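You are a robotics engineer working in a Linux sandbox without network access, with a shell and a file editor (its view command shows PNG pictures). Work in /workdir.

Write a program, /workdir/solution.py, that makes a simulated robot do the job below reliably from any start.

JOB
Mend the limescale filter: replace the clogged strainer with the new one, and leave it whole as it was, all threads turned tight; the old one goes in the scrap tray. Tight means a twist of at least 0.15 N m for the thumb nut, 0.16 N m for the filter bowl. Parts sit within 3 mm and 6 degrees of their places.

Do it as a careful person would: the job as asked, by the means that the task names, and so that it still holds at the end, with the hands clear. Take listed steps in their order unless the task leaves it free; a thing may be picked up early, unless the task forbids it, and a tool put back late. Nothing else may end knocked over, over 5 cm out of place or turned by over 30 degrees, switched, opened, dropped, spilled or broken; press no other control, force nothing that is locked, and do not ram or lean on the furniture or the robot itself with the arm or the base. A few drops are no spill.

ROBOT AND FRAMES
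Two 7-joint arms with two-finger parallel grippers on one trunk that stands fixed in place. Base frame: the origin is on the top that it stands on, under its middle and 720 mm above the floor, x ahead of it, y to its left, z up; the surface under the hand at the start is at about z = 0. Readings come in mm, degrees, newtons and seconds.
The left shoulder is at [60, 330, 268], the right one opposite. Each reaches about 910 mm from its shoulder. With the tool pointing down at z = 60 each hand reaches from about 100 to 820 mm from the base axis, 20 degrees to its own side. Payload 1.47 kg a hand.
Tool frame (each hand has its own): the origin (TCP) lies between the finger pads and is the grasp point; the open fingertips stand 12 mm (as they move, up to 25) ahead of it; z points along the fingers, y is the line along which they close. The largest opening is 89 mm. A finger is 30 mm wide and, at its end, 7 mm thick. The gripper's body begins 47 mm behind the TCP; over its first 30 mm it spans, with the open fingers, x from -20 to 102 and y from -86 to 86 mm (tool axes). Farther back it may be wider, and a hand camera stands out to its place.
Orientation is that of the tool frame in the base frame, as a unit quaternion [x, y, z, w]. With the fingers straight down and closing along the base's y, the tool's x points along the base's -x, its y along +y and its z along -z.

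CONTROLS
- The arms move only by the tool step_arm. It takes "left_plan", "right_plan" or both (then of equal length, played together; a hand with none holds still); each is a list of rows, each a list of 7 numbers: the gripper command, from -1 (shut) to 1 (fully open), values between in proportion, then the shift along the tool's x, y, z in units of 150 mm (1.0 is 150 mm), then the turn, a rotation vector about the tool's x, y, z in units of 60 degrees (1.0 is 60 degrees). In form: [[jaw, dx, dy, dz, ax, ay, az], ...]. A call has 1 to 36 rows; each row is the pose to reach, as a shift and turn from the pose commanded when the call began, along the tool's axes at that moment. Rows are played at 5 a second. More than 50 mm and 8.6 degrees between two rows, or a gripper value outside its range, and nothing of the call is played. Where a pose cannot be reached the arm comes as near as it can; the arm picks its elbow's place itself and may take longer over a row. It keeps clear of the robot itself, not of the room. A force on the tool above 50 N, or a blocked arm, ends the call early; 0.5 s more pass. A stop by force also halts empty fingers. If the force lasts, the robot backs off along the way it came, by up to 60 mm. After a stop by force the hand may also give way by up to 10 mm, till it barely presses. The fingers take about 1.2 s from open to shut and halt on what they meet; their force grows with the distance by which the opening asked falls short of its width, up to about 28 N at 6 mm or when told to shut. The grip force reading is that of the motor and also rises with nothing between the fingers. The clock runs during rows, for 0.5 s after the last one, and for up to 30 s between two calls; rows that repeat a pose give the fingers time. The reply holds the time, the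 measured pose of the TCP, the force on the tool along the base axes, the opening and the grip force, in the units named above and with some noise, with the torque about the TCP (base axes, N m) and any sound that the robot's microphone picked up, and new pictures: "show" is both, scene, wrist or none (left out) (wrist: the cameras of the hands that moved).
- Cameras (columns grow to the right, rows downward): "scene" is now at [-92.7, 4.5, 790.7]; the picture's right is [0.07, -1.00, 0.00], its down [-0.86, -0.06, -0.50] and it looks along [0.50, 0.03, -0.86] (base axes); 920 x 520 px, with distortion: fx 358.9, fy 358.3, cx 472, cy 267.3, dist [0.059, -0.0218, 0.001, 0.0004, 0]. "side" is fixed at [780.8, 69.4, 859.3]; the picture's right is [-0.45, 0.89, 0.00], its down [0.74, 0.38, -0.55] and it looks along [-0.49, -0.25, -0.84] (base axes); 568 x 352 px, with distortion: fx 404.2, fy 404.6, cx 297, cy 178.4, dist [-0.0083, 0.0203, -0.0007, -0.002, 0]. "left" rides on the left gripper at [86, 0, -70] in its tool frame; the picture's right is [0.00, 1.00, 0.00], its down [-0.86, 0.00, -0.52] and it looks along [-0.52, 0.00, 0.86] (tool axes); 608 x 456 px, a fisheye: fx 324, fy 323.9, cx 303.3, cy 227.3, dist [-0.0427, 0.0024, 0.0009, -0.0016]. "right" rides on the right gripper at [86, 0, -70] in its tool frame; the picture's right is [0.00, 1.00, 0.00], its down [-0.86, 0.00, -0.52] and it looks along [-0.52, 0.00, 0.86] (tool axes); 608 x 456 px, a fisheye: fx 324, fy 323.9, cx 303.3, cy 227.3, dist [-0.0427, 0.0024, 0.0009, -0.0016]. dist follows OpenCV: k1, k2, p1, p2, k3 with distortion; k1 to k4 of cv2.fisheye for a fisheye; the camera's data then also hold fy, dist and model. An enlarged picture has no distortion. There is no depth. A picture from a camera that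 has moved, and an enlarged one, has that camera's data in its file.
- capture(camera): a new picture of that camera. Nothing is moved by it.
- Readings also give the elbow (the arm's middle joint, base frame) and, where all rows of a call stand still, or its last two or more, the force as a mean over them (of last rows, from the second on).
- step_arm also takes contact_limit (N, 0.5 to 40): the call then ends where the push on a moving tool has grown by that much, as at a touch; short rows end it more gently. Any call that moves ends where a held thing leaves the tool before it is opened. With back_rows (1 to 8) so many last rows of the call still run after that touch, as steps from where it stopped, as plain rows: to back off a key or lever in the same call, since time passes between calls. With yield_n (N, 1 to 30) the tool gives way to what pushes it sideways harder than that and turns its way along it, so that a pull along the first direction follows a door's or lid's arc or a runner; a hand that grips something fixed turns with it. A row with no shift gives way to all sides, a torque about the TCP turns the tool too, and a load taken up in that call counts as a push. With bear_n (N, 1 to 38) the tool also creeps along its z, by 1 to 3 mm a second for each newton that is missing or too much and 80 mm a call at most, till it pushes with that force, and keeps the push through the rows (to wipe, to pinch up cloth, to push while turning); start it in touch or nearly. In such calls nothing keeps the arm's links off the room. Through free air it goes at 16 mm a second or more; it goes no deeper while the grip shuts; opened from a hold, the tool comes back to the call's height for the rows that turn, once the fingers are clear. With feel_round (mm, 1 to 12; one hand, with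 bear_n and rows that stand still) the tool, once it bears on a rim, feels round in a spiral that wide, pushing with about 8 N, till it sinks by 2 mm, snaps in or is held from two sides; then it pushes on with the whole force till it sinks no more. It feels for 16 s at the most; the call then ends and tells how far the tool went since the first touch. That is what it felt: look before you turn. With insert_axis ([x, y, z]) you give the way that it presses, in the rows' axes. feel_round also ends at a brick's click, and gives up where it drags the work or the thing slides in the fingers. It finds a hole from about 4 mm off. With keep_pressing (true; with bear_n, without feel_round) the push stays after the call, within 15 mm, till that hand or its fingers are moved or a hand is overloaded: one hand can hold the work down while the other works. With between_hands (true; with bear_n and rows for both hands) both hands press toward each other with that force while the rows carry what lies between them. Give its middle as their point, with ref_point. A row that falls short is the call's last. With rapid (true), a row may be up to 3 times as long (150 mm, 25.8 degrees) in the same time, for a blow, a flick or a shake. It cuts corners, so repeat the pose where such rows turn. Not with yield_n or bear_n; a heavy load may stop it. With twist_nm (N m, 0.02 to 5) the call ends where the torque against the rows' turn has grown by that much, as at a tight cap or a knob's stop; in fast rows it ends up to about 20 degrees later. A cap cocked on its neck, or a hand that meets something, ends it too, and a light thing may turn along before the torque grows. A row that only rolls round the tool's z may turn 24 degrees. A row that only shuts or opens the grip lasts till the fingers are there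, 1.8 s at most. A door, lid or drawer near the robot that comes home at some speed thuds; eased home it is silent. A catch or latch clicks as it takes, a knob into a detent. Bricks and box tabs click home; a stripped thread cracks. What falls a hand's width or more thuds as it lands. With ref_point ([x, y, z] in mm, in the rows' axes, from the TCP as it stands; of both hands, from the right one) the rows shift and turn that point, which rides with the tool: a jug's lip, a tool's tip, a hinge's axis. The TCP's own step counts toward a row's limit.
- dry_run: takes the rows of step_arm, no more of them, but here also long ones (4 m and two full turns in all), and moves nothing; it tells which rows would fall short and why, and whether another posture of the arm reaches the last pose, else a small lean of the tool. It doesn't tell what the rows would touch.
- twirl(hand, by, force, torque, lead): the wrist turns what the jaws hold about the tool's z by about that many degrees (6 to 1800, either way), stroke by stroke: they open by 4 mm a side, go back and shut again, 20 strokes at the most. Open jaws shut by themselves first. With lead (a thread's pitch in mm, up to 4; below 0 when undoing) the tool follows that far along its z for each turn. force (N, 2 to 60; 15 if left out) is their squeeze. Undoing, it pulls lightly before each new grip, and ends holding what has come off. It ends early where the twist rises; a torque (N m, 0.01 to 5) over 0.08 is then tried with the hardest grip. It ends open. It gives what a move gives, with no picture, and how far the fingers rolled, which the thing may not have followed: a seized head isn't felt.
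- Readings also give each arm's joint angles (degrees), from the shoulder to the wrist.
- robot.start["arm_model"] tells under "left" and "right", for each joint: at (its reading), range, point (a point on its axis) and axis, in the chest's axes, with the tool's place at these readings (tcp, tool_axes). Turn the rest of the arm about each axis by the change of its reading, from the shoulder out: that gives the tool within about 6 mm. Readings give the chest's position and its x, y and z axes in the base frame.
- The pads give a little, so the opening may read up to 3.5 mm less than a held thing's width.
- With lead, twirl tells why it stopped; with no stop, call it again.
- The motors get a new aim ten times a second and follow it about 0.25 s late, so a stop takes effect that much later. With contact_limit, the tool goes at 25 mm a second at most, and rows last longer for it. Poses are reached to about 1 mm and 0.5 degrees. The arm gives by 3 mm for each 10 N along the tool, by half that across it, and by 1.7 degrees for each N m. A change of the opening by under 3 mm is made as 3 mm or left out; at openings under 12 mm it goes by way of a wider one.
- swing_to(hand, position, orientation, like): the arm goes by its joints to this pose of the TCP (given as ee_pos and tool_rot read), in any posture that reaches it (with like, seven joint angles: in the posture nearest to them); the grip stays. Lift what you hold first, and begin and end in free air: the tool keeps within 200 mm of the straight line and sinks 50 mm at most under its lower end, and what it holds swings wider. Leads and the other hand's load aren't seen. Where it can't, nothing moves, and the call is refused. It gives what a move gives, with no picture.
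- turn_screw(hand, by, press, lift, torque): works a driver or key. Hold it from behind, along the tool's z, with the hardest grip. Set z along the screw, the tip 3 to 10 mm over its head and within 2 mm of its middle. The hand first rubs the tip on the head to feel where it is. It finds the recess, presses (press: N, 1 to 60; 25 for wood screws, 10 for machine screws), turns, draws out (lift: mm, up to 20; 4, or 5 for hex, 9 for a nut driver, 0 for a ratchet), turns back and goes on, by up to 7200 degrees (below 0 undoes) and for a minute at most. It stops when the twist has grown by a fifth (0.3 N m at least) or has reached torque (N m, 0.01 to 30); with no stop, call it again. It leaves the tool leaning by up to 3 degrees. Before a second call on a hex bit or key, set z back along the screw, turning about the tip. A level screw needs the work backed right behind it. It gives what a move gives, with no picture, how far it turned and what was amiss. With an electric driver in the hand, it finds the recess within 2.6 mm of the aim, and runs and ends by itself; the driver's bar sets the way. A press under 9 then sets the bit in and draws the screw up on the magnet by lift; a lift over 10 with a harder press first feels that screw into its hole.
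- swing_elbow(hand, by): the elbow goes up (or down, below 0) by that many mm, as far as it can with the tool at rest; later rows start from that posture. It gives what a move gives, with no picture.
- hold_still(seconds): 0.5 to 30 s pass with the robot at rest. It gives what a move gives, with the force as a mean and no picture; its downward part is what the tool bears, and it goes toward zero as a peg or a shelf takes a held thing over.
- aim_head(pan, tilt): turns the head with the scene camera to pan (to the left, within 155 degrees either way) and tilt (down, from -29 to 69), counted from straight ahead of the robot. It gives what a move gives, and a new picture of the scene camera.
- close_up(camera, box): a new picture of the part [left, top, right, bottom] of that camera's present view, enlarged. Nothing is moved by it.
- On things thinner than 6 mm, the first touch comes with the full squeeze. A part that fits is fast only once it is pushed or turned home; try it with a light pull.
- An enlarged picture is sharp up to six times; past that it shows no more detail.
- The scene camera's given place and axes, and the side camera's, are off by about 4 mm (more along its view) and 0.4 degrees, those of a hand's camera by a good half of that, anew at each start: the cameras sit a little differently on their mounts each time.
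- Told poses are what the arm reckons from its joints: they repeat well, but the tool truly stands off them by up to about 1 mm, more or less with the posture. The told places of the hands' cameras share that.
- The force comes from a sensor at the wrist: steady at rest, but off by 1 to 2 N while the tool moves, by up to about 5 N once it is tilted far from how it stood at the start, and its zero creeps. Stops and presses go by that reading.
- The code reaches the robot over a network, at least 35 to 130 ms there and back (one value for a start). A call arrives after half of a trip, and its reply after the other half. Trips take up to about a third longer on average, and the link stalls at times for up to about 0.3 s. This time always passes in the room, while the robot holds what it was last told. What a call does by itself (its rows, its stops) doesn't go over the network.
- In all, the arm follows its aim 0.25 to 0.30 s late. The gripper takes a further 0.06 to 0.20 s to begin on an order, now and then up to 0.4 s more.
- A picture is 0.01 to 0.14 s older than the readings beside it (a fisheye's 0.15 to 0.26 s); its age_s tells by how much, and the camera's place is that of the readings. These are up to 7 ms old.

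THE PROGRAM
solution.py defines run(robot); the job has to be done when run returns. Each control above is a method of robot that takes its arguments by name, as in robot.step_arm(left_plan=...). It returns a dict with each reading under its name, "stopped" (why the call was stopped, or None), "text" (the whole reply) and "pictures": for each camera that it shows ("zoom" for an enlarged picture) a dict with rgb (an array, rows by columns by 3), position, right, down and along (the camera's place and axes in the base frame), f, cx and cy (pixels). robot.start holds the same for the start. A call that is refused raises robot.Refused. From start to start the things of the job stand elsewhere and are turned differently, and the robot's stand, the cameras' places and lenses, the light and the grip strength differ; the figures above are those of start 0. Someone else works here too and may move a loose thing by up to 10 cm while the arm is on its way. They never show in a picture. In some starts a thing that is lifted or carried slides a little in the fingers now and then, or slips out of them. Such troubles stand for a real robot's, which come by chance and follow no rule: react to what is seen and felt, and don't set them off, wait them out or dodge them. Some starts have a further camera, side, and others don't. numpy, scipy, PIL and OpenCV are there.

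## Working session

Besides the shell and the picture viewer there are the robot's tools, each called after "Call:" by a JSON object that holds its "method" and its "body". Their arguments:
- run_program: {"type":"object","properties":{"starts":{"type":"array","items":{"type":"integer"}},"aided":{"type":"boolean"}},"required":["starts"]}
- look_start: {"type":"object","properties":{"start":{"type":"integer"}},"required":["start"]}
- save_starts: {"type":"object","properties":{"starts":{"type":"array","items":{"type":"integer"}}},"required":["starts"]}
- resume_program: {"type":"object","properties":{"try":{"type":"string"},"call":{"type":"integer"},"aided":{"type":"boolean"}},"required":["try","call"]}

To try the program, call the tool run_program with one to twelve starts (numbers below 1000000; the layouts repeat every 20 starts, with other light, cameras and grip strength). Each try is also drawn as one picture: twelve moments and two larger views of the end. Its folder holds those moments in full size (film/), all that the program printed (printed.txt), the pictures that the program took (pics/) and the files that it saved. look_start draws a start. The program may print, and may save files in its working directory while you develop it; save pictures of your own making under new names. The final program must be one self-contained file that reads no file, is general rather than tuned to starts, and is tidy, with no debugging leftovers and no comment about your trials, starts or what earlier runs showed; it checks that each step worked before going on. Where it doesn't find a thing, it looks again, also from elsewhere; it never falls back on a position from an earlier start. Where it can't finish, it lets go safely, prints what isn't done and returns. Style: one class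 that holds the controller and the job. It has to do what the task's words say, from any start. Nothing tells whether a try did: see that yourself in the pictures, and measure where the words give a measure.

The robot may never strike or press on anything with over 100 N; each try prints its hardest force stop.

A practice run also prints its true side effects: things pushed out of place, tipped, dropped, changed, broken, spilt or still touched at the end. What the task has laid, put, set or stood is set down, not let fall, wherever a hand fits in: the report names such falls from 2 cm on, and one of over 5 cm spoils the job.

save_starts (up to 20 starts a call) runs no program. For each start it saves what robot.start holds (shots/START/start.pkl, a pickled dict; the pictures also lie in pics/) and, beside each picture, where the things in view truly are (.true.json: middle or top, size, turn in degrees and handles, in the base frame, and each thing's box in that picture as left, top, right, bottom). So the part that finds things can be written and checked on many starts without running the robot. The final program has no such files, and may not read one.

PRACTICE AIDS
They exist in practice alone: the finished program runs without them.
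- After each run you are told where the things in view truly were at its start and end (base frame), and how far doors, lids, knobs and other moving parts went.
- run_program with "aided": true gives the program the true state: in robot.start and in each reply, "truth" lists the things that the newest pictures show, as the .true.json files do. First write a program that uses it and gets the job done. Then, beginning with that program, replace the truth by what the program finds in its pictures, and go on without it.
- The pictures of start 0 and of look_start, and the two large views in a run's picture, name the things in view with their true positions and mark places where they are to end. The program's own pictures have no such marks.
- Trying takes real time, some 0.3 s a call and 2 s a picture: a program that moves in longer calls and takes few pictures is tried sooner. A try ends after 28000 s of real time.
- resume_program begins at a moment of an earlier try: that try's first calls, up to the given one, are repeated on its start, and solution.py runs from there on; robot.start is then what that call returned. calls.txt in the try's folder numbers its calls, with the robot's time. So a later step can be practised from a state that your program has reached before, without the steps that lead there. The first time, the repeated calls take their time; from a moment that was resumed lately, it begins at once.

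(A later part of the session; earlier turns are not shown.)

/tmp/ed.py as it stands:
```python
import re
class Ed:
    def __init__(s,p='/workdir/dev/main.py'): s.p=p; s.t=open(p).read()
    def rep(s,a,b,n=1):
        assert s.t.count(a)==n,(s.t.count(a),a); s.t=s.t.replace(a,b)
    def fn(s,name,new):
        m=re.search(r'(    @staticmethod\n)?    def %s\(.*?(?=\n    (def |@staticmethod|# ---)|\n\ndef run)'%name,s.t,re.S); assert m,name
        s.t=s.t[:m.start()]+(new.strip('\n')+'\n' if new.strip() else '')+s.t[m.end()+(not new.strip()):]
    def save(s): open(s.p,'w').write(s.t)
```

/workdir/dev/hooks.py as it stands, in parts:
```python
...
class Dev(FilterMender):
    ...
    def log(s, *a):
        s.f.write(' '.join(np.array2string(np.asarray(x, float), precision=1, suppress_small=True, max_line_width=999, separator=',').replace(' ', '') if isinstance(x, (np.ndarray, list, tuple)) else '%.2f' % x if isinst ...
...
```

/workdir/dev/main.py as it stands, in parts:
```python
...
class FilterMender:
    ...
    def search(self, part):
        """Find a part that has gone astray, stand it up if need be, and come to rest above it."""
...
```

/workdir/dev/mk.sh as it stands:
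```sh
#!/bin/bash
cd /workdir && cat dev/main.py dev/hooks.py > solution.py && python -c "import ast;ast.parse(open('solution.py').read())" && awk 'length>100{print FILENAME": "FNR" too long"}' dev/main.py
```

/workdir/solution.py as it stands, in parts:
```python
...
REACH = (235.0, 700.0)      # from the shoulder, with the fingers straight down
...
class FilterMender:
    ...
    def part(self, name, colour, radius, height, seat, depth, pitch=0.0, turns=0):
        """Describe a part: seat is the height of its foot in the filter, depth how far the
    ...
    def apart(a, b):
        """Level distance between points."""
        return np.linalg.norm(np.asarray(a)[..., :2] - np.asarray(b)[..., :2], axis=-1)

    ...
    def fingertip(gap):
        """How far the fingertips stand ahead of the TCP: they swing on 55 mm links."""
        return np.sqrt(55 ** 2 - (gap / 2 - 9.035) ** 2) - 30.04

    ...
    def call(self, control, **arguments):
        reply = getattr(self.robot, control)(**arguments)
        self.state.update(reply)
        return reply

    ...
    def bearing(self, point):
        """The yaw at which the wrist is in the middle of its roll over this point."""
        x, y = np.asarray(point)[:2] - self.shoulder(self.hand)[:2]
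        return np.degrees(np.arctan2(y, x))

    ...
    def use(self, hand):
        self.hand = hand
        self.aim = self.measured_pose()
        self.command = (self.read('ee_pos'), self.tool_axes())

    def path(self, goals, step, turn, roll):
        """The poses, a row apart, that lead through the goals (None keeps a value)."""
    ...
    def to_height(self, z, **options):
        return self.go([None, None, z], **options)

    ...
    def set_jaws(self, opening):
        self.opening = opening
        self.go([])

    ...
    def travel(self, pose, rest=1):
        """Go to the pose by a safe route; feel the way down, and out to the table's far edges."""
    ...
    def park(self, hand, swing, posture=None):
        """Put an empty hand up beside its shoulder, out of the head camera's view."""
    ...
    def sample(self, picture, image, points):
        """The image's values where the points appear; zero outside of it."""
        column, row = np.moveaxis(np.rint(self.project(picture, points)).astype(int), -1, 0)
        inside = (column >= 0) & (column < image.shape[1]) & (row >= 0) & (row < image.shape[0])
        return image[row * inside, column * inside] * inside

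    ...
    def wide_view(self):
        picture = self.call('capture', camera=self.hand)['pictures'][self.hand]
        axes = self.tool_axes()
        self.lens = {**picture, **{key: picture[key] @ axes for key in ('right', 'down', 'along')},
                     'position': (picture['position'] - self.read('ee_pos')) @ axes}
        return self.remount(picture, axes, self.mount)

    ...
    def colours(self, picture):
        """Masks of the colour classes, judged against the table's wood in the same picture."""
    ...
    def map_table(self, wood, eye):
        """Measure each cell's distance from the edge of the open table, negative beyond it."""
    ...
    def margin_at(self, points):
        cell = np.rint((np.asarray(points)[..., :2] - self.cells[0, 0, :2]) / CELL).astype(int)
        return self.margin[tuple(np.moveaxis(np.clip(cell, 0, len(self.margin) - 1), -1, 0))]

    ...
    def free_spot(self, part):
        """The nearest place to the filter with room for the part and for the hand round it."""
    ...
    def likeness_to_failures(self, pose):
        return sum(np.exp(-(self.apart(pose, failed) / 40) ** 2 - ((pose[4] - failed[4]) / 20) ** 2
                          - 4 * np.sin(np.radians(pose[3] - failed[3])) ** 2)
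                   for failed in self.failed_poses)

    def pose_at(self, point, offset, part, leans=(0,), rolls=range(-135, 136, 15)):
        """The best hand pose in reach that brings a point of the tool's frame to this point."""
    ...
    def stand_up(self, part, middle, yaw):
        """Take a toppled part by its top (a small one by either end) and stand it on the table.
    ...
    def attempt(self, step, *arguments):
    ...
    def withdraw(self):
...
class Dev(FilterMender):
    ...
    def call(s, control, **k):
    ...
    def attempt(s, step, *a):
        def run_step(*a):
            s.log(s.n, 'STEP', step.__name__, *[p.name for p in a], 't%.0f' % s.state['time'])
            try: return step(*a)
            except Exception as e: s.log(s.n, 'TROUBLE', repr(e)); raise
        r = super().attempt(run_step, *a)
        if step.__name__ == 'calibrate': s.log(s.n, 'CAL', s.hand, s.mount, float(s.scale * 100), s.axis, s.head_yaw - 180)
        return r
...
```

View /workdir/v/a.png

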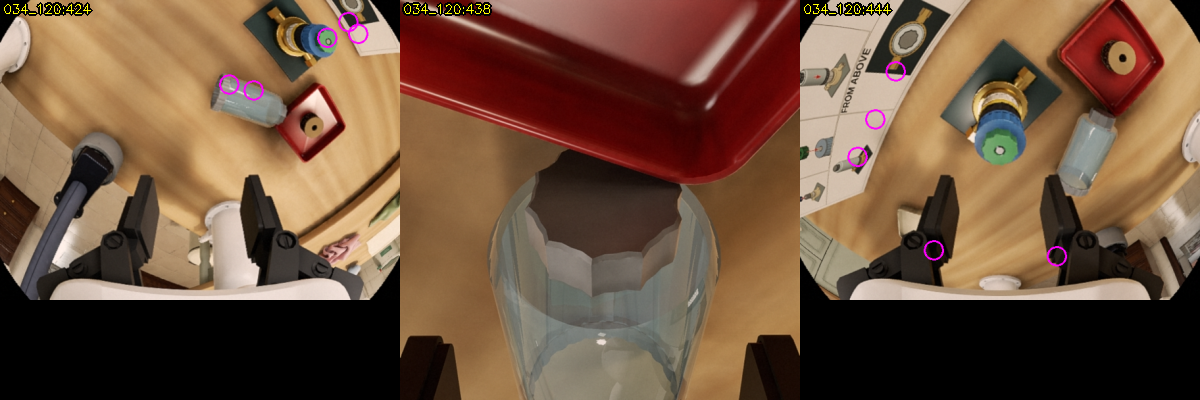

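```bash
cd /workdir && for s in 120 121 122 123 125 126 127 129 133 136 138 139; do echo -n "$s: "; grep -E "M is_tight|M screw<tighten.*STOP" runs/034_start$s/log.txt | awk '{split($5,a,","); printf "%s%s(%s) ", ($3 ~ /screw/ ? "| " : ""), $9, a[4]}'; echo; done; cat dev/res117b.py; grep CAL runs/034_start120/log.txt; grep "LOC survey\|LOC relocate" runs/034_start120/log.txt | head
```

```text
120: | -0.25(47.5) 0.30(45.5) 0.37(42.3) 
121: | -0.26(35.7) 0.37(34.) | -0.22(170.2) 0.26(168.2) 0.30(165.2) 
122: | -0.18(-27.7) 0.29(-29.7) 0.24(-33.) 0.20(-35.9) 0.14(-39.2) 0.08(-41.9) 0.18(-44.8) | -0.24(93.5) 0.26(91.5) 0.30(88.8) 
123: | -0.17(57.4) 0.14(55.) 0.13(52.2) 0.05(49.) 0.19(46.4) 0.25(43.5) 0.28(40.2) | -0.21(165.3) 0.26(163.1) 0.27(160.) 
125: | 0.01(-46.7) 0.01(-49.6) -0.01(-53.) 0.02(-55.8) 0.00(-58.7) 0.01(-61.8) 0.01(-64.5) | -0.25(77.3) 0.27(75.5) 0.34(72.5) | -0.23(202.3) 0.25(200.3) 0.29(197.1) 
126: | -0.17(18.3) 0.31(16.6) 0.34(13.4) | -0.26(136.2) 0.32(134.4) 0.30(131.3) 
127: | -0.23(156.1) 0.18(154.2) 0.26(151.4) 0.29(148.3) | -0.25(-32.2) 0.27(-34.2) 0.30(-36.8) 
129: | -0.18(168.3) 0.26(166.2) 0.23(163.3) 0.17(160.4) 0.09(157.2) 0.23(154.3) 0.30(151.4) | -0.23(142.4) 0.25(140.3) 0.26(137.3) 
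133: | -0.20(216.4) 0.27(214.3) 0.22(211.3) 0.16(208.1) 0.15(205.1) 0.13(202.1) 0.30(199.3) | -0.22(-68.) 0.27(-70.) 0.29(-73.) 
136: | -0.20(45.5) 0.28(43.4) 0.35(40.3) | -0.25(178.7) 0.25(176.7) 0.27(173.9) 
138: | -0.06(60.1) 0.27(57.8) 0.20(54.8) 0.11(51.8) 0.18(48.8) 0.07(45.6) 0.20(42.8) | -0.27(163.4) 0.29(161.5) 0.28(158.4) 
139: | -0.22(8.3) 0.28(6.3) 0.28(3.6) | -0.23(-181.4) 0.63(-182.9) 

def run(robot):
    d = Dev(robot); d.scrap = np.array([359,-222,0.]); d.spares = np.array([353,186,0.]); d.axis = np.array([405.6,-50.2,0.])
    d.park('right', 45); p = d.call('aim_head', pan=0, tilt=62)['pictures']['scene']; d.map_table(d.sample(p, d.colours(p)['wood'], d.cells), p['position']); d.use('right'); d.wide_view()
    d.mount = np.array([1,2,1.1,0.1,0,0.])
    d.new.place = d.spares + [0, 0, 5]; d.bowl.place = np.array([235.4,-90.4,0]); d.nut.place = np.array([440,75.5,0]); d.opening = 55; d.softener.place = np.array([364, 91, 0.])
    for yaw in (0, 90, 180, -90):
        try:
            d.take(d.bowl)
            c = np.array([240, -60, 0.]); R = d.attitude(yaw, 50)
            foot = d.bowl.offset + [0, 0, 116]; pos = c + [0, 0, 32] + d.attitude(yaw)[:, 0] * 50 - R @ foot
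            d.travel([*pos, yaw, 50]); d.log(d.n, 'TROUBLE', 'TOPPLE', yaw); d.release(); d.to_height(200); d.go([], rest=8)
            d.attempt(d.search, d.bowl)
        except RuntimeError as e:
            d.log(d.n, 'TROUBLE', 'FAILED', repr(e)); break
25 CAL left [-0.1,0.4,0.9,-0.,-0.,-0.] 99.77 [406.5,-92.3,0.] -94
5 LOC survey pale 0.55 [407.,-99.,0.] 0.20 [377.,-96.,0.]
5 LOC survey red 0.95 [338.,-249.,0.] 0.42 [341.,-279.,0.]
5 LOC survey hole 0.77 [368.,201.,0.] 0.18 [338.,198.,0.]
8 LOC relocate<calibrate pale 0.26 [407.,-93.,0.] 0.08 [429.,-115.,0.]
212 LOC relocate<find_scrap_tray red 0.86 [338.,-243.,0.] 0.41 [340.,-273.,0.]
224 LOC relocate<find_scrap_tray red 0.77 [338.,-243.,0.] 0.35 [340.,-273.,0.]
```

```bash
cd /workdir && cat > /tmp/e30.py <<'EOF'
import sys; sys.path.insert(0,'/tmp')
from ed import Ed
e=Ed()
e.rep('''        """The nearest place to the filter with room for the part and for the hand round it."""''',
      '''        """The nearest place to the filter with room for the hand, there and on the way."""''')
e.rep('''        room = np.min([self.apart(self.cells, point) - distance for point, distance in keep_off]
                      + [self.margin - 80, span - REACH[0] - 30, REACH[1] - 30 - span], axis=0)
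''','''        margin = self.margin_at(np.linspace(self.axis, self.cells, 9)[4:]).min(0)
        room = np.min([self.apart(self.cells, point) - distance for point, distance in keep_off]
                      + [margin - 80, span - REACH[0] - 30, REACH[1] - 30 - span], axis=0)
''')
e.rep('''        pose = self.pose_at(middle, offset, part, (lean,), rolls)
        self.opening''','''        pose = self.pose_at(middle, offset, part, (lean,), rolls)
        if self.likeness_to_failures(pose) > 0.5:
            return self.stand_up(part, *self.carry_clear(part, middle, pose[3]))
        self.opening''')
e.rep('''    def check_hold(self, most_tilt):''','''    def carry_clear(self, part, middle, yaw):
        """Move a toppled part, as it lies, to a free spot; return its new middle and yaw."""
        part.last = spot = self.free_spot(part) + [0, 0, part.girth]
        self.opening = wide = 2 * part.girth + 14
        z = part.girth + self.fingertip(wide) - 3
        self.travel([*middle[:2], z, yaw, 0])
        self.set_jaws(0)
        self.to_height(z + 40, step=5, contact_limit=8)
        self.travel([*spot[:2], z + 2, self.bearing(spot), 0])
        self.set_jaws(wide)
        return spot, self.aim[3]

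    def check_hold(self, most_tilt):''')
e.save()
EOF
python /tmp/e30.py && dev/mk.sh && cat > dev/res120.py <<'EOF'

def run(robot):
    d = Dev(robot); d.scrap = np.array([338,-243,0.]); d.spares = np.array([365,209,0.]); d.axis = np.array([406.5,-92.3,0.]); d.head_yaw = 86
    d.opening = 50
    d.park('left', 45); p = d.call('aim_head', pan=0, tilt=62)['pictures']['scene']
    wood = d.sample(p, d.colours(p)['wood'], d.cells) | (d.apart(d.cells, [285, -130]) < 90)
    d.map_table(wood, p['position']); d.use('left'); d.wide_view()
    d.mount = np.array([-0.1,0.4,0.9,0,0,0.]); d.old.place = d.scrap + [0, 0, 5]; d.bowl.last = np.array([235.1,-54.6,160.4])
    d.tried_spots = [np.array([235, -55, 0.]), np.array([230, 95, 0.]), np.array([435, 35, 0.]), np.array([355, 35, 0.]), np.array([310, 100, 0.])]
    d.attempt(d.refit, d.bowl); d.withdraw()
EOF
cat dev/res120.py >> solution.py; grep "set_jaws<release" runs/034_start120/log.txt | awk '{print $1,$5}' | sed -n 4,17p
```

```text
68 [235.3,-54.5,130.7,69.2,0.2]
82 [406.6,-92.3,135.1,99.5,0.]
89 [406.4,-92.1,135.7,99.5,-0.2]
96 [406.3,-92.2,137.5,99.5,0.]
103 [406.4,-92.3,138.2,99.3,0.1]
110 [406.6,-92.6,139.6,99.4,-0.1]
117 [406.6,-92.,140.2,99.5,-0.1]
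124 [406.7,-92.4,141.7,99.3,0.]
140 [380.7,34.6,26.2,92.3,0.]
157 [435.1,95.3,29.8,103.1,-0.2]
166 [406.1,-92.7,144.1,84.2,-0.]
183 [309.7,75.2,29.7,89.4,0.1]
200 [230.1,96.1,24.8,81.,0.5]
220 [338.3,-244.1,45.9,70.9,0.3]
```

Call:
{"method": "resume_program", "body": {"try": "034_start120", "call": 402, "aided": true}}

```text
start 120: the program ran to its end; ended at 862 s after 149 calls; force stops 0; side effects: none; picture: runs/035_start120/film.png
truly, at the start (base frame, mm): filter head middle [406.0, -92.0, 60.0], turned -91.0 degrees; new strainer middle [365.0, 209.0, 16.0], turned -69.0 degrees; spacer disc middle [406.0, -92.0, 60.0], turned -91.0 degrees; carbon cartridge middle [406.0, -92.0, 75.0], turned -91.0 degrees; softener cartridge middle [406.0, -92.0, 97.0], turned -91.0 degrees; thumb nut middle [406.0, -92.0, 114.0], turned -91.0 degrees; filter bowl middle [406.0, -92.0, 84.0], turned -91.0 degrees; clogged strainer middle [406.0, -92.0, 45.0], turned -91.0 degrees; filter scrap tray top [339.0, -243.0, 5.0], turned -90.0 degrees; scrap tray middle [339.0, -243.0, 13.0], turned -90.0 degrees; limescale filter leaflet middle [610.0, 1.0, 133.0], turned -89.0 degrees; spares tray middle [365.0, 209.0, 8.0], turned -69.0 degrees
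truly, at the end (base frame, mm): filter head middle [406.0, -92.0, 60.0], turned -91.0 degrees; new strainer middle [407.0, -92.0, 45.0], turned -106.0 degrees; spacer disc middle [406.0, -92.0, 60.0], turned -78.0 degrees; carbon cartridge middle [406.0, -92.0, 75.0], turned -92.0 degrees; softener cartridge middle [406.0, -92.0, 97.0], turned -91.0 degrees; thumb nut middle [406.0, -92.0, 114.0], turned 118.0 degrees; filter bowl middle [406.0, -92.0, 84.0], turned -1.0 degrees; clogged strainer middle [339.0, -244.0, 16.0], turned -104.0 degrees; filter scrap tray top [340.0, -244.0, 5.0], turned -89.0 degrees; limescale filter leaflet middle [610.0, 1.0, 133.0], turned -89.0 degrees; scrap tray middle [340.0, -244.0, 13.0], turned -89.0 degrees; spares tray middle [365.0, 209.0, 8.0], turned -69.0 degrees
Trying again: the fingers met something beside the filter bowl
```

```bash
cd /workdir && grep -vE "spot_lying|fit_loose|REJECT" runs/035_start120/log.txt | sed -n 1,90p | cut -c1-170
```

```text
1 M park<run t628 [234.9,-54.2,430.5,24.5,-0.] F [-0.3,0.,0.3] Mz -0.01 g 50.8 el [-43.,224.,527.] 
2 M park<run t633 [258.4,527.8,429.6,45.2,-0.1] F [-0.1,0.,0.4] Mz 0.00 g 50.8 el [-26.,247.,541.] 
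3 M run<<module> t634 [258.4,528.,429.7,45.2,-0.1] F [-0.3,0.,0.4] Mz 0.00 g 50.8 el [-26.,248.,541.] 
4 STEP refit filter bowl t634
6 M travel<find_in_filter t640 [404.8,-92.8,190.,-50.7,-0.1] F [-0.3,0.,0.4] Mz 0.00 g 50.8 el [223.,284.,513.] 
7 FIT fit_part<find_in_filter filter bowl match 0.31 [414.4,-96.5,138.4] tilt [-0.,0.] err [136.4,27.5,51.3] cpu 0.45
8 LOC likely_places<spot_standing pale 0.19 [534.5,27.7,0.] 0.17 [314.5,247.7,0.]
14 M rise<outlooks t645 [404.6,-92.5,270.2,-50.8,0.1] F [-0.3,0.1,0.3] Mz 0.00 g 50.8 el [205.,286.,524.] 
16 M travel<outlooks t648 [233.8,-53.4,269.6,-135.8,-0.1] F [-0.1,-0.1,0.3] Mz 0.00 g 50.8 el [199.,372.,528.] 
17 LOC likely_places<spot_standing pale 0.33 [539.1,123.4,0.] 0.26 [451.1,-104.6,0.]
21 M travel<hover t653 [437.4,-104.,186.7,-18.9,-0.1] F [-0.2,-0.1,0.5] Mz 0.00 g 50.8 el [228.,260.,503.] 
23 M rise<outlooks t656 [437.8,-104.3,270.9,-18.9,-0.1] F [-0.4,-0.2,0.4] Mz 0.00 g 50.8 el [212.,258.,513.] 
25 M travel<outlooks t659 [234.5,-54.2,269.5,44.7,0.1] F [-0.3,0.,0.4] Mz 0.00 g 50.8 el [15.,310.,562.] 
26 LOC likely_places<spot_standing pale 0.20 [531.1,-162.6,0.] 0.17 [295.1,-116.6,0.]
38 M travel<stand_up t682 [308.8,-185.,170.,-63.9,-24.1] F [-0.4,0.,0.3] Mz -0.02 g 50.8 el [204.,118.,419.] 
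39 M travel<stand_up t686 [308.5,-185.,95.5,-63.9,-24.] F [-0.3,0.1,0.4] Mz -0.02 g 50.8 el [214.,117.,408.] 
40 FIT fit_part<stand_up filter bowl match 0.81 [303.9,-176.1,28.] tilt [-0.3,-0.9] err [25.9,-52.1,-59.2] cpu 0.38
41 M grasp<stand_up t690 [308.8,-186.,52.7,-63.3,-24.2] F [-0.3,0.5,1.6] Mz -0.04 g 50.8 el [219.,111.,392.] STOP 12 (left hand): the force on the tool changed by as much
41 TROUBLE RuntimeError('the fingers met something beside the filter bowl')
42 M rise<recover t692 [309.1,-185.6,189.8,-63.6,-0.1] F [-0.3,0.,0.1] Mz -0.01 g 50.8 el [170.,208.,516.] 
42 STEP refit filter bowl t692
44 M travel<find_in_filter t695 [406.7,-92.3,189.6,-50.7,0.] F [-0.3,0.,0.5] Mz -0.01 g 50.8 el [170.,247.,532.] 
45 FIT fit_part<find_in_filter filter bowl match 0.28 [412.4,-96.8,139.3] tilt [-0.,0.] err [134.4,27.2,52.2] cpu 0.27
46 LOC likely_places<spot_standing pale 0.19 [534.5,25.7,0.] 0.17 [318.5,245.7,0.]
52 M rise<outlooks t699 [406.5,-91.9,270.4,-50.7,0.] F [-0.3,0.1,0.3] Mz 0.00 g 50.8 el [156.,254.,539.] 
54 M travel<outlooks t703 [235.4,-54.4,270.3,-135.2,-0.1] F [-0.2,0.1,0.3] Mz 0.00 g 50.8 el [21.,311.,562.] 
55 LOC likely_places<spot_standing pale 0.34 [539.1,125.4,0.] 0.27 [451.1,-104.6,0.]
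61 M rise<outlooks t706 [235.4,-54.5,270.3,-135.7,-0.1] F [-0.2,0.,0.3] Mz 0.00 g 50.8 el [21.,311.,563.] 
63 M travel<outlooks t710 [235.6,-54.9,270.2,44.,0.1] F [-0.4,0.1,0.3] Mz -0.01 g 50.8 el [-47.,264.,538.] 
64 LOC likely_places<spot_standing pale 0.22 [529.1,-164.6,0.] 0.19 [271.1,-80.6,0.]
76 M travel<carry_clear t735 [273.2,-115.6,169.7,-64.1,-0.2] F [-0.4,0.1,0.4] Mz 0.00 g 74.1 el [145.,265.,546.] 
77 M travel<carry_clear t741 [272.7,-115.3,44.1,-64.,-0.1] F [-0.3,0.1,0.3] Mz -0.01 g 74.1 el [207.,231.,507.] 
78 M set_jaws<carry_clear t742 [272.9,-115.2,44.,-64.3,0.] F [0.1,0.1,0.3] Mz 0.01 g 56.8 el [206.,231.,507.] 
79 M carry_clear<stand_up t744 [273.,-116.1,84.8,-64.2,0.1] F [-0.5,-0.2,-0.6] Mz -0.01 g 56.8 el [188.,244.,523.] 
79 MOVED filter bowl [278.,-124.,29.,27.,90.] [278.,-126.,69.,27.,90.]
80 M travel<carry_clear t747 [259.6,5.,170.3,-58.4,0.] F [-0.3,-0.1,-0.6] Mz 0.00 g 56.8 el [-8.,300.,556.] 
80 MOVED filter bowl [278.,-126.,69.,27.,90.] [265.,-4.,155.,33.,90.]
81 M travel<carry_clear t752 [259.3,5.5,46.4,-58.4,0.1] F [-0.2,0.,-0.4] Mz -0.01 g 56.8 el [122.,283.,555.] 
81 MOVED filter bowl [265.,-4.,155.,33.,90.] [265.,-4.,31.,33.,90.]
82 M set_jaws<carry_clear t754 [260.,5.4,46.5,-58.4,0.1] F [-0.2,0.1,0.3] Mz 0.00 g 74.1 el [123.,283.,555.] 
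84 M travel<stand_up t756 [296.8,-54.2,169.5,-58.5,-24.2] F [-0.5,0.2,0.2] Mz -0.02 g 50. el [218.,249.,507.] 
85 M travel<stand_up t760 [296.7,-54.4,95.8,-58.5,-24.1] F [-0.3,0.,0.2] Mz -0.02 g 50. el [242.,239.,485.] 
86 FIT fit_part<stand_up filter bowl match 0.98 [294.6,-51.2,28.9] tilt [-0.1,-0.4] err [30.6,-49.2,-59.3] cpu 0.37
87 M grasp<stand_up t764 [299.9,-60.5,40.,-58.5,-23.9] F [-0.4,-0.1,0.4] Mz -0.02 g 50. el [260.,222.,460.] 
88 M set_jaws<shut_on t766 [299.9,-60.7,39.8,-58.5,-23.9] F [-0.5,0.2,0.7] Mz -0.01 g 35.1 el [260.,222.,460.] 
89 M stand_up<search t768 [300.4,-60.2,90.,-58.5,-23.9] F [-0.2,0.2,-0.4] Mz -0.01 g 35.1 el [247.,234.,479.] 
89 H filter bowl [-57.4,-0.2,38.6,66.1]
90 FIT fit_part<sight_held filter bowl match 0.86 [295.,-51.6,78.2] tilt [-0.,0.2] err [30.,-49.6,-57.9] cpu 0.34
90 FIT fit_part<sight_held filter bowl match 0.91 [295.,-51.5,78.1] tilt [-0.,-0.1] err [30.,-49.5,-58.] cpu 0.25
92 M travel<set_down t774 [226.4,-104.6,245.3,-68.9,65.7] F [-0.7,0.5,-0.5] Mz 0.06 g 35.1 el [-90.,332.,525.] 
92 SLIDE filter bowl [-57.7,0.2,38.1,-64.7]
93 M travel<set_down t778 [225.9,-104.6,162.,-69.,65.7] F [-0.4,0.3,-0.7] Mz 0.03 g 35.1 el [-82.,276.,524.] 
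94 FIT fit_part<sight_held filter bowl match 0.78 [230.,-115.6,151.3] tilt [-0.,-0.5] err [-0.,-0.6,0.2] cpu 0.30
94 FIT fit_part<sight_held filter bowl match 0.86 [229.7,-114.4,153.] tilt [0.,-4.6] err [-0.3,0.6,1.8] cpu 0.17
96 M set_down<stand_up t780 [226.4,-106.,133.9,-68.9,61.4] F [-0.5,0.2,-0.5] Mz 0.05 g 35.1 el [-62.,256.,529.] 
96 SLIDE filter bowl [-58.,0.1,37.5,-56.4]
97 M set_down<stand_up t782 [226.9,-107.1,129.4,-69.,61.5] F [-0.3,-0.2,0.2] Mz 0.05 g 35.1 el [-62.,252.,528.] STOP 5 (left hand): the force on the tool changed by as mu
98 M set_jaws<release t783 [226.8,-105.9,129.5,-68.9,61.1] F [-0.5,0.1,0.3] Mz 0.05 g 48.4 el [-62.,253.,528.] 
98 MOVED filter bowl [229.,-112.,60.,-24.,5.] [227.,-107.,58.,-24.,0.]
99 M set_down<stand_up t784 [226.4,-105.4,159.7,-69.,61.4] F [-0.3,0.2,0.] Mz 0.03 g 48.4 el [-68.,277.,531.] 
101 M travel<hover t788 [230.1,-114.8,180.5,-69.2,0.1] F [-0.2,-0.1,0.3] Mz 0.00 g 48.4 el [-45.,197.,513.] 
104 M grasp<take t792 [226.8,-107.,129.6,-69.1,0.1] F [-0.6,0.,0.4] Mz 0.00 g 48.4 el [-47.,187.,506.] 
105 M set_jaws<shut_on t793 [226.8,-107.,129.5,-69.1,0.1] F [-0.3,0.2,0.6] Mz 0.00 g 35.1 el [-47.,187.,506.] 
106 M lift<take t795 [227.2,-106.9,159.9,-69.2,-0.] F [-0.4,0.1,-0.7] Mz 0.00 g 35.1 el [-46.,199.,513.] 
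106 H filter bowl [0.1,0.,71.9,-0.]
107 FIT fit_part<sight_held filter bowl match 0.84 [227.3,-107.2,146.7] tilt [0.,-0.5] err [0.3,-0.2,0.5] cpu 0.35
107 FIT fit_part<sight_held filter bowl match 0.80 [227.1,-106.7,146.1] tilt [-0.,-0.1] err [0.1,0.3,-0.] cpu 0.27
109 M travel<lower_onto_filter t798 [405.7,-92.3,263.3,-50.8,0.3] F [-0.4,0.2,-0.5] Mz 0.00 g 35.1 el [50.,146.,502.] 
110 FIT sight_axis<lower_onto_filter filter head match 0.65 [406.8,-92.5,0.] tilt [0.,-0.] err [0.8,-0.5,0.] cpu 0.30
111 FIT fit_part<sight_held filter bowl match 0.89 [405.5,-92.3,249.5] tilt [0.,0.8] err [-0.5,0.7,-0.7] cpu 0.31
111 FIT fit_part<sight_held filter bowl match 0.89 [405.5,-92.3,249.5] tilt [0.,0.8] err [-0.5,0.7,-0.7] cpu 0.17
112 M lower_onto_filter<refit t801 [406.5,-92.3,258.3,-50.3,0.2] F [-0.3,0.1,-0.6] Mz 0.00 g 35.1 el [50.,144.,500.] 
113 M lower_onto_filter<refit t806 [406.3,-92.2,162.,-50.8,-0.3] F [-1.9,0.3,0.6] Mz 0.00 g 35.1 el [46.,121.,479.] STOP 20 (left hand): the force on the tool changed by 
114 FIT fit_part<sight_held filter bowl match 0.95 [406.4,-92.1,148.2] tilt [-0.,-0.7] err [0.4,-0.1,0.1] cpu 0.21
114 FIT fit_part<sight_held filter bowl match 0.95 [406.4,-92.1,148.2] tilt [0.,-0.7] err [0.4,-0.1,0.1] cpu 0.14
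116 M screw<tighten t809 [406.9,-92.3,161.2,-200.7,-0.] F [-2.6,2.4,4.1] Mz 0.04 g 35.1 el [94.,172.,518.] 
117 M set_jaws<release t810 [406.6,-92.4,160.2,-200.6,0.1] F [-0.4,0.,0.4] Mz 0.00 g 48.4 el [94.,171.,517.] 
119 M regrip<tighten t814 [407.1,-93.,161.6,99.5,0.3] F [-0.4,0.1,0.4] Mz -0.01 g 48.4 el [13.,69.,404.] 
120 M set_jaws<shut_on t816 [406.4,-91.7,161.5,99.7,-0.1] F [-1.,2.7,0.7] Mz -0.01 g 35.6 el [12.,70.,405.] 
122 M screw<tighten t820 [406.1,-92.,160.,-200.8,0.1] F [-2.6,2.4,3.4] Mz 0.03 g 35.6 el [93.,171.,517.] 
122 H filter bowl [-0.,-0.,72.,-0.1]
123 M set_jaws<release t821 [407.,-92.3,160.,-200.8,0.1] F [-0.2,0.1,0.3] Mz -0.01 g 48.4 el [93.,170.,517.] 
125 M regrip<tighten t825 [406.8,-92.4,159.6,99.3,-0.3] F [-0.3,0.1,0.4] Mz 0.00 g 48.4 el [11.,70.,403.] 
126 M set_jaws<shut_on t827 [406.5,-92.1,160.,99.4,0.] F [-0.3,0.4,0.7] Mz -0.01 g 35.6 el [13.,69.,404.] 
128 M screw<tighten t830 [406.2,-92.1,158.2,-200.6,-0.] F [-0.9,0.4,0.3] Mz 0.03 g 35.6 el [94.,171.,518.] 
128 H filter bowl [0.2,0.2,72.2,-0.]
129 M set_jaws<release t831 [406.2,-92.1,158.1,-200.6,-0.] F [-0.2,0.1,0.1] Mz 0.00 g 48.4 el [93.,171.,517.] 
131 M regrip<tighten t835 [406.7,-92.6,158.2,99.5,0.2] F [-0.4,0.2,0.2] Mz -0.01 g 48.4 el [13.,69.,402.] 
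132 M set_jaws<shut_on t837 [406.5,-92.5,158.2,99.5,0.2] F [-1.,0.2,0.6] Mz 0.01 g 35.1 el [12.,69.,402.] 
134 M screw<tighten t844 [406.9,-92.1,157.1,-151.8,0.1] F [0.2,-0.2,0.3] Mz 0.01 g 35.1 el [76.,152.,506.] 
```

```bash
cd /workdir && cat > /tmp/m.py <<'EOF'
import glob,re,numpy as np,collections
T=collections.defaultdict(list);F=collections.defaultdict(list)
for f in sorted(glob.glob('runs/0[23]*/log.txt')):
    for l in open(f):
        m=re.search(r'FIT (\S+) (\w+ \w+) match ([\d.]+) .* err \[([^\]]*)\]',l)
        if m and re.search('fit_loose|hover|spot_standing|search',m[1]) and 'spot_lying' not in m[1]:
            e=np.array([float(x) for x in m[4].split(',')])
            (T if np.abs(e).max()<4 else F if np.abs(e[:2]).max()>30 else collections.defaultdict(list))[m[2]].append(float(m[3]))
for n in T: print(n,len(T[n]),'true',sorted(T[n])[:8],'false',len(F[n]),sorted(F[n])[::-1][:8])
EOF
python /tmp/m.py
```

```text
filter bowl 29 true [0.86, 0.88, 0.89, 0.94, 0.94, 0.94, 0.95, 0.95] false 224 [0.72, 0.62, 0.62, 0.55, 0.53, 0.53, 0.53, 0.53]
new strainer 26 true [0.79, 0.81, 0.85, 0.86, 0.88, 0.88, 0.89, 0.89] false 44 [0.98, 0.92, 0.9, 0.89, 0.76, 0.37, 0.36, 0.35]
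softener cartridge 49 true [0.26, 0.38, 0.43, 0.53, 0.54, 0.55, 0.56, 0.61] false 50 [0.9, 0.88, 0.84, 0.45, 0.29, 0.26, 0.25, 0.25]
spacer disc 53 true [0.55, 0.56, 0.57, 0.61, 0.64, 0.65, 0.65, 0.75] false 54 [0.95, 0.92, 0.91, 0.89, 0.6, 0.54, 0.46, 0.3]
carbon cartridge 29 true [0.59, 0.64, 0.79, 0.85, 0.85, 0.86, 0.87, 0.88] false 750 [0.92, 0.9, 0.89, 0.88, 0.87, 0.83, 0.81, 0.8]
thumb nut 29 true [0.53, 0.74, 0.84, 0.84, 0.86, 0.86, 0.89, 0.91] false 3 [0.28, 0.28, 0.24]
clogged strainer 10 true [0.8, 0.87, 0.88, 0.9, 0.9, 0.92, 0.93, 0.93] false 31 [0.76, 0.71, 0.71, 0.71, 0.67, 0.64, 0.46, 0.31]
```

```bash
cd /workdir && cat > /tmp/e31.py <<'EOF'
import sys; sys.path.insert(0,'/tmp')
from ed import Ed
e=Ed()
e.rep('''        if part is self.bowl or level and level.match > enough:
            return level
''','''        if part is self.bowl:
            return level if level and level.match > 0.65 else None
        if level and level.match > enough:
            return level
''')
e.save()
EOF
python /tmp/e31.py && dev/mk.sh && cp dev/main.py dev/main_v8.py && sed -n 1,40p /tmp/t3.py; cat dev/sum.py
```

```text
import sys; sys.path.insert(0,'dev')
from rec import *
if len(sys.argv)>1:
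  E=[]
  for d in sorted(glob.glob('runs/01[78]*')):
    for r in recs(d):
        if r['kind']=='locate' and r['half']==200:
            m=mender(r); m.axis=r['result'][0][1]; m.wide_view=lambda:pic(r); E.append((m.find_head_yaw()-r['truth']['filter head']['yaw']+90)%180-90); break
  print(np.array(E))
st=pickle.load(open('shots/0/start.pkl','rb')); rng=np.random.default_rng(1)
def hits(m,pose,part):
    jaw=part.radius+6.3; tip=m.fingertip(2*jaw)
    B=(((-15,15),(jaw,jaw+7),(tip,0)),((-15,15),(jaw,jaw+16),(0,-25)),((-15,15),(jaw,60),(-25,-47)),((-20,20),(0,86),(-47,-77)),((20,102),(0,30),(-47,-77)),((-45,110),(0,45),(-85,-200)))
    H=np.concatenate([np.stack(np.meshgrid(*(np.linspace(*s,11) for s in b)),-1).reshape(-1,3) for b in B]); H=pose[:3]+[0,0,part.depth-4.5]+np.r_[H,H*[1,-1,1]]@m.attitude(*pose[3:]).T
    q=np.abs((H-m.axis)@m.attitude(m.head_yaw)); d=m.apart(H,m.axis)
    return ((q<PLATE).all(1)|(q<PIPES).all(1)|((d<33)&(H[:,2]<26))|((d<22)&(H[:,2]<108))).any()
for name in('nut','spacer','carbon'):
    res=[]
    for k in range(40):
        m=FilterMender(NS(start=st)); m.use('right'); m.reaches=lambda*a:True; m.axis=np.array([350,-100,0.]); m.scrap=np.array([350,-400,0.]); m.spares=np.array([350,200,0.]); m.margin=m.margin+300; m.head_yaw=rng.uniform(0,180); part=getattr(m,name); m.aim=np.array([350,-100,190,40,0.])
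        while True:
            q=rng.uniform(-1,1,2)*[100,85]; a=np.abs(q); r=part.radius
            if np.hypot(*q)<33+r or np.linalg.norm(np.maximum(a-PIPES[:2],0))<r: continue
            if (a<PLATE[:2]).all(): z=7; break
            if r<np.linalg.norm(np.maximum(a-PLATE[:2],0))<r+10: z=0; break
        top=m.axis+m.attitude(m.head_yaw)@[*q,-z-part.height]
        for t in range(8):
            pose=m.grasp_pose(part,top)
            if not hits(m,pose,part): break
            m.failed_poses.append(pose)
        else: t=9
        res.append(t)
        if t>3: print(name,q.round(),z,t)
    print(name,np.bincount(res))
import sys,re,glob,os
def short(l):
    l=re.sub(r' el \[[^\]]*\]','',l.rstrip()); l=re.sub(r' cpu [\d.]+','',l); l=re.sub(r'STOP (\d+) \((left|right) hand\): (.{0,26}).*',r'STOP \3',l); l=l.replace('fit_part<','')
    return l[:150]
if __name__=='__main__':
  for d in sorted(glob.glob('runs/%s*'%sys.argv[1]),key=lambda d:int(d.split('start')[1].split('_')[0])):
    if not os.path.exists(d+'/log.txt'): continue
    L=open(d+'/log.txt').read().split('\n'); print('==',d)
    tw={};step=''
    for l in L:
        w=l.split(' ')
        if len(w)<2: continue
        if w[0] in('END','CRASH'): w=['']+w
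        if w[1]=='STEP': step=' '.join(w[2:5])
        if w[1] in('TROUBLE','SLIDE','MOVED','CRASH','CAL'): print('  ',short(l),'|',step[:16])
        if w[1]=='SHORT': tw.setdefault('      SHORT '+step[:14],[]).append(w[0])
        if 'is_tight' in l: tw.setdefault(step,[]).append(l.split(' Mz ')[1].split()[0])
        if w[1]=='END':
            print('  ',*[k[6:]+':'+','.join(v) for k,v in tw.items()])
            D=dict(zip(w[3::2],w[4::2]))
            try:
                import numpy as np
                D={k:np.array(eval(v)) for k,v in D.items()}; h=D['filhe']
                print('   END',w[0],w[2],'head',h[[0,1,3]].round(),'z',[float(D[k][2]) for k in('newst','spadi','carca','sofca','thunu','filbo')],'yaw nut/bowl',[round((D[k][3]-h[3]+180)%360-180) for k in('thunu','filbo')],'old',(D['clost'][:3]-D['filsc'][:3]).round())
            except Exception as e: print('  ',l[:200])
```

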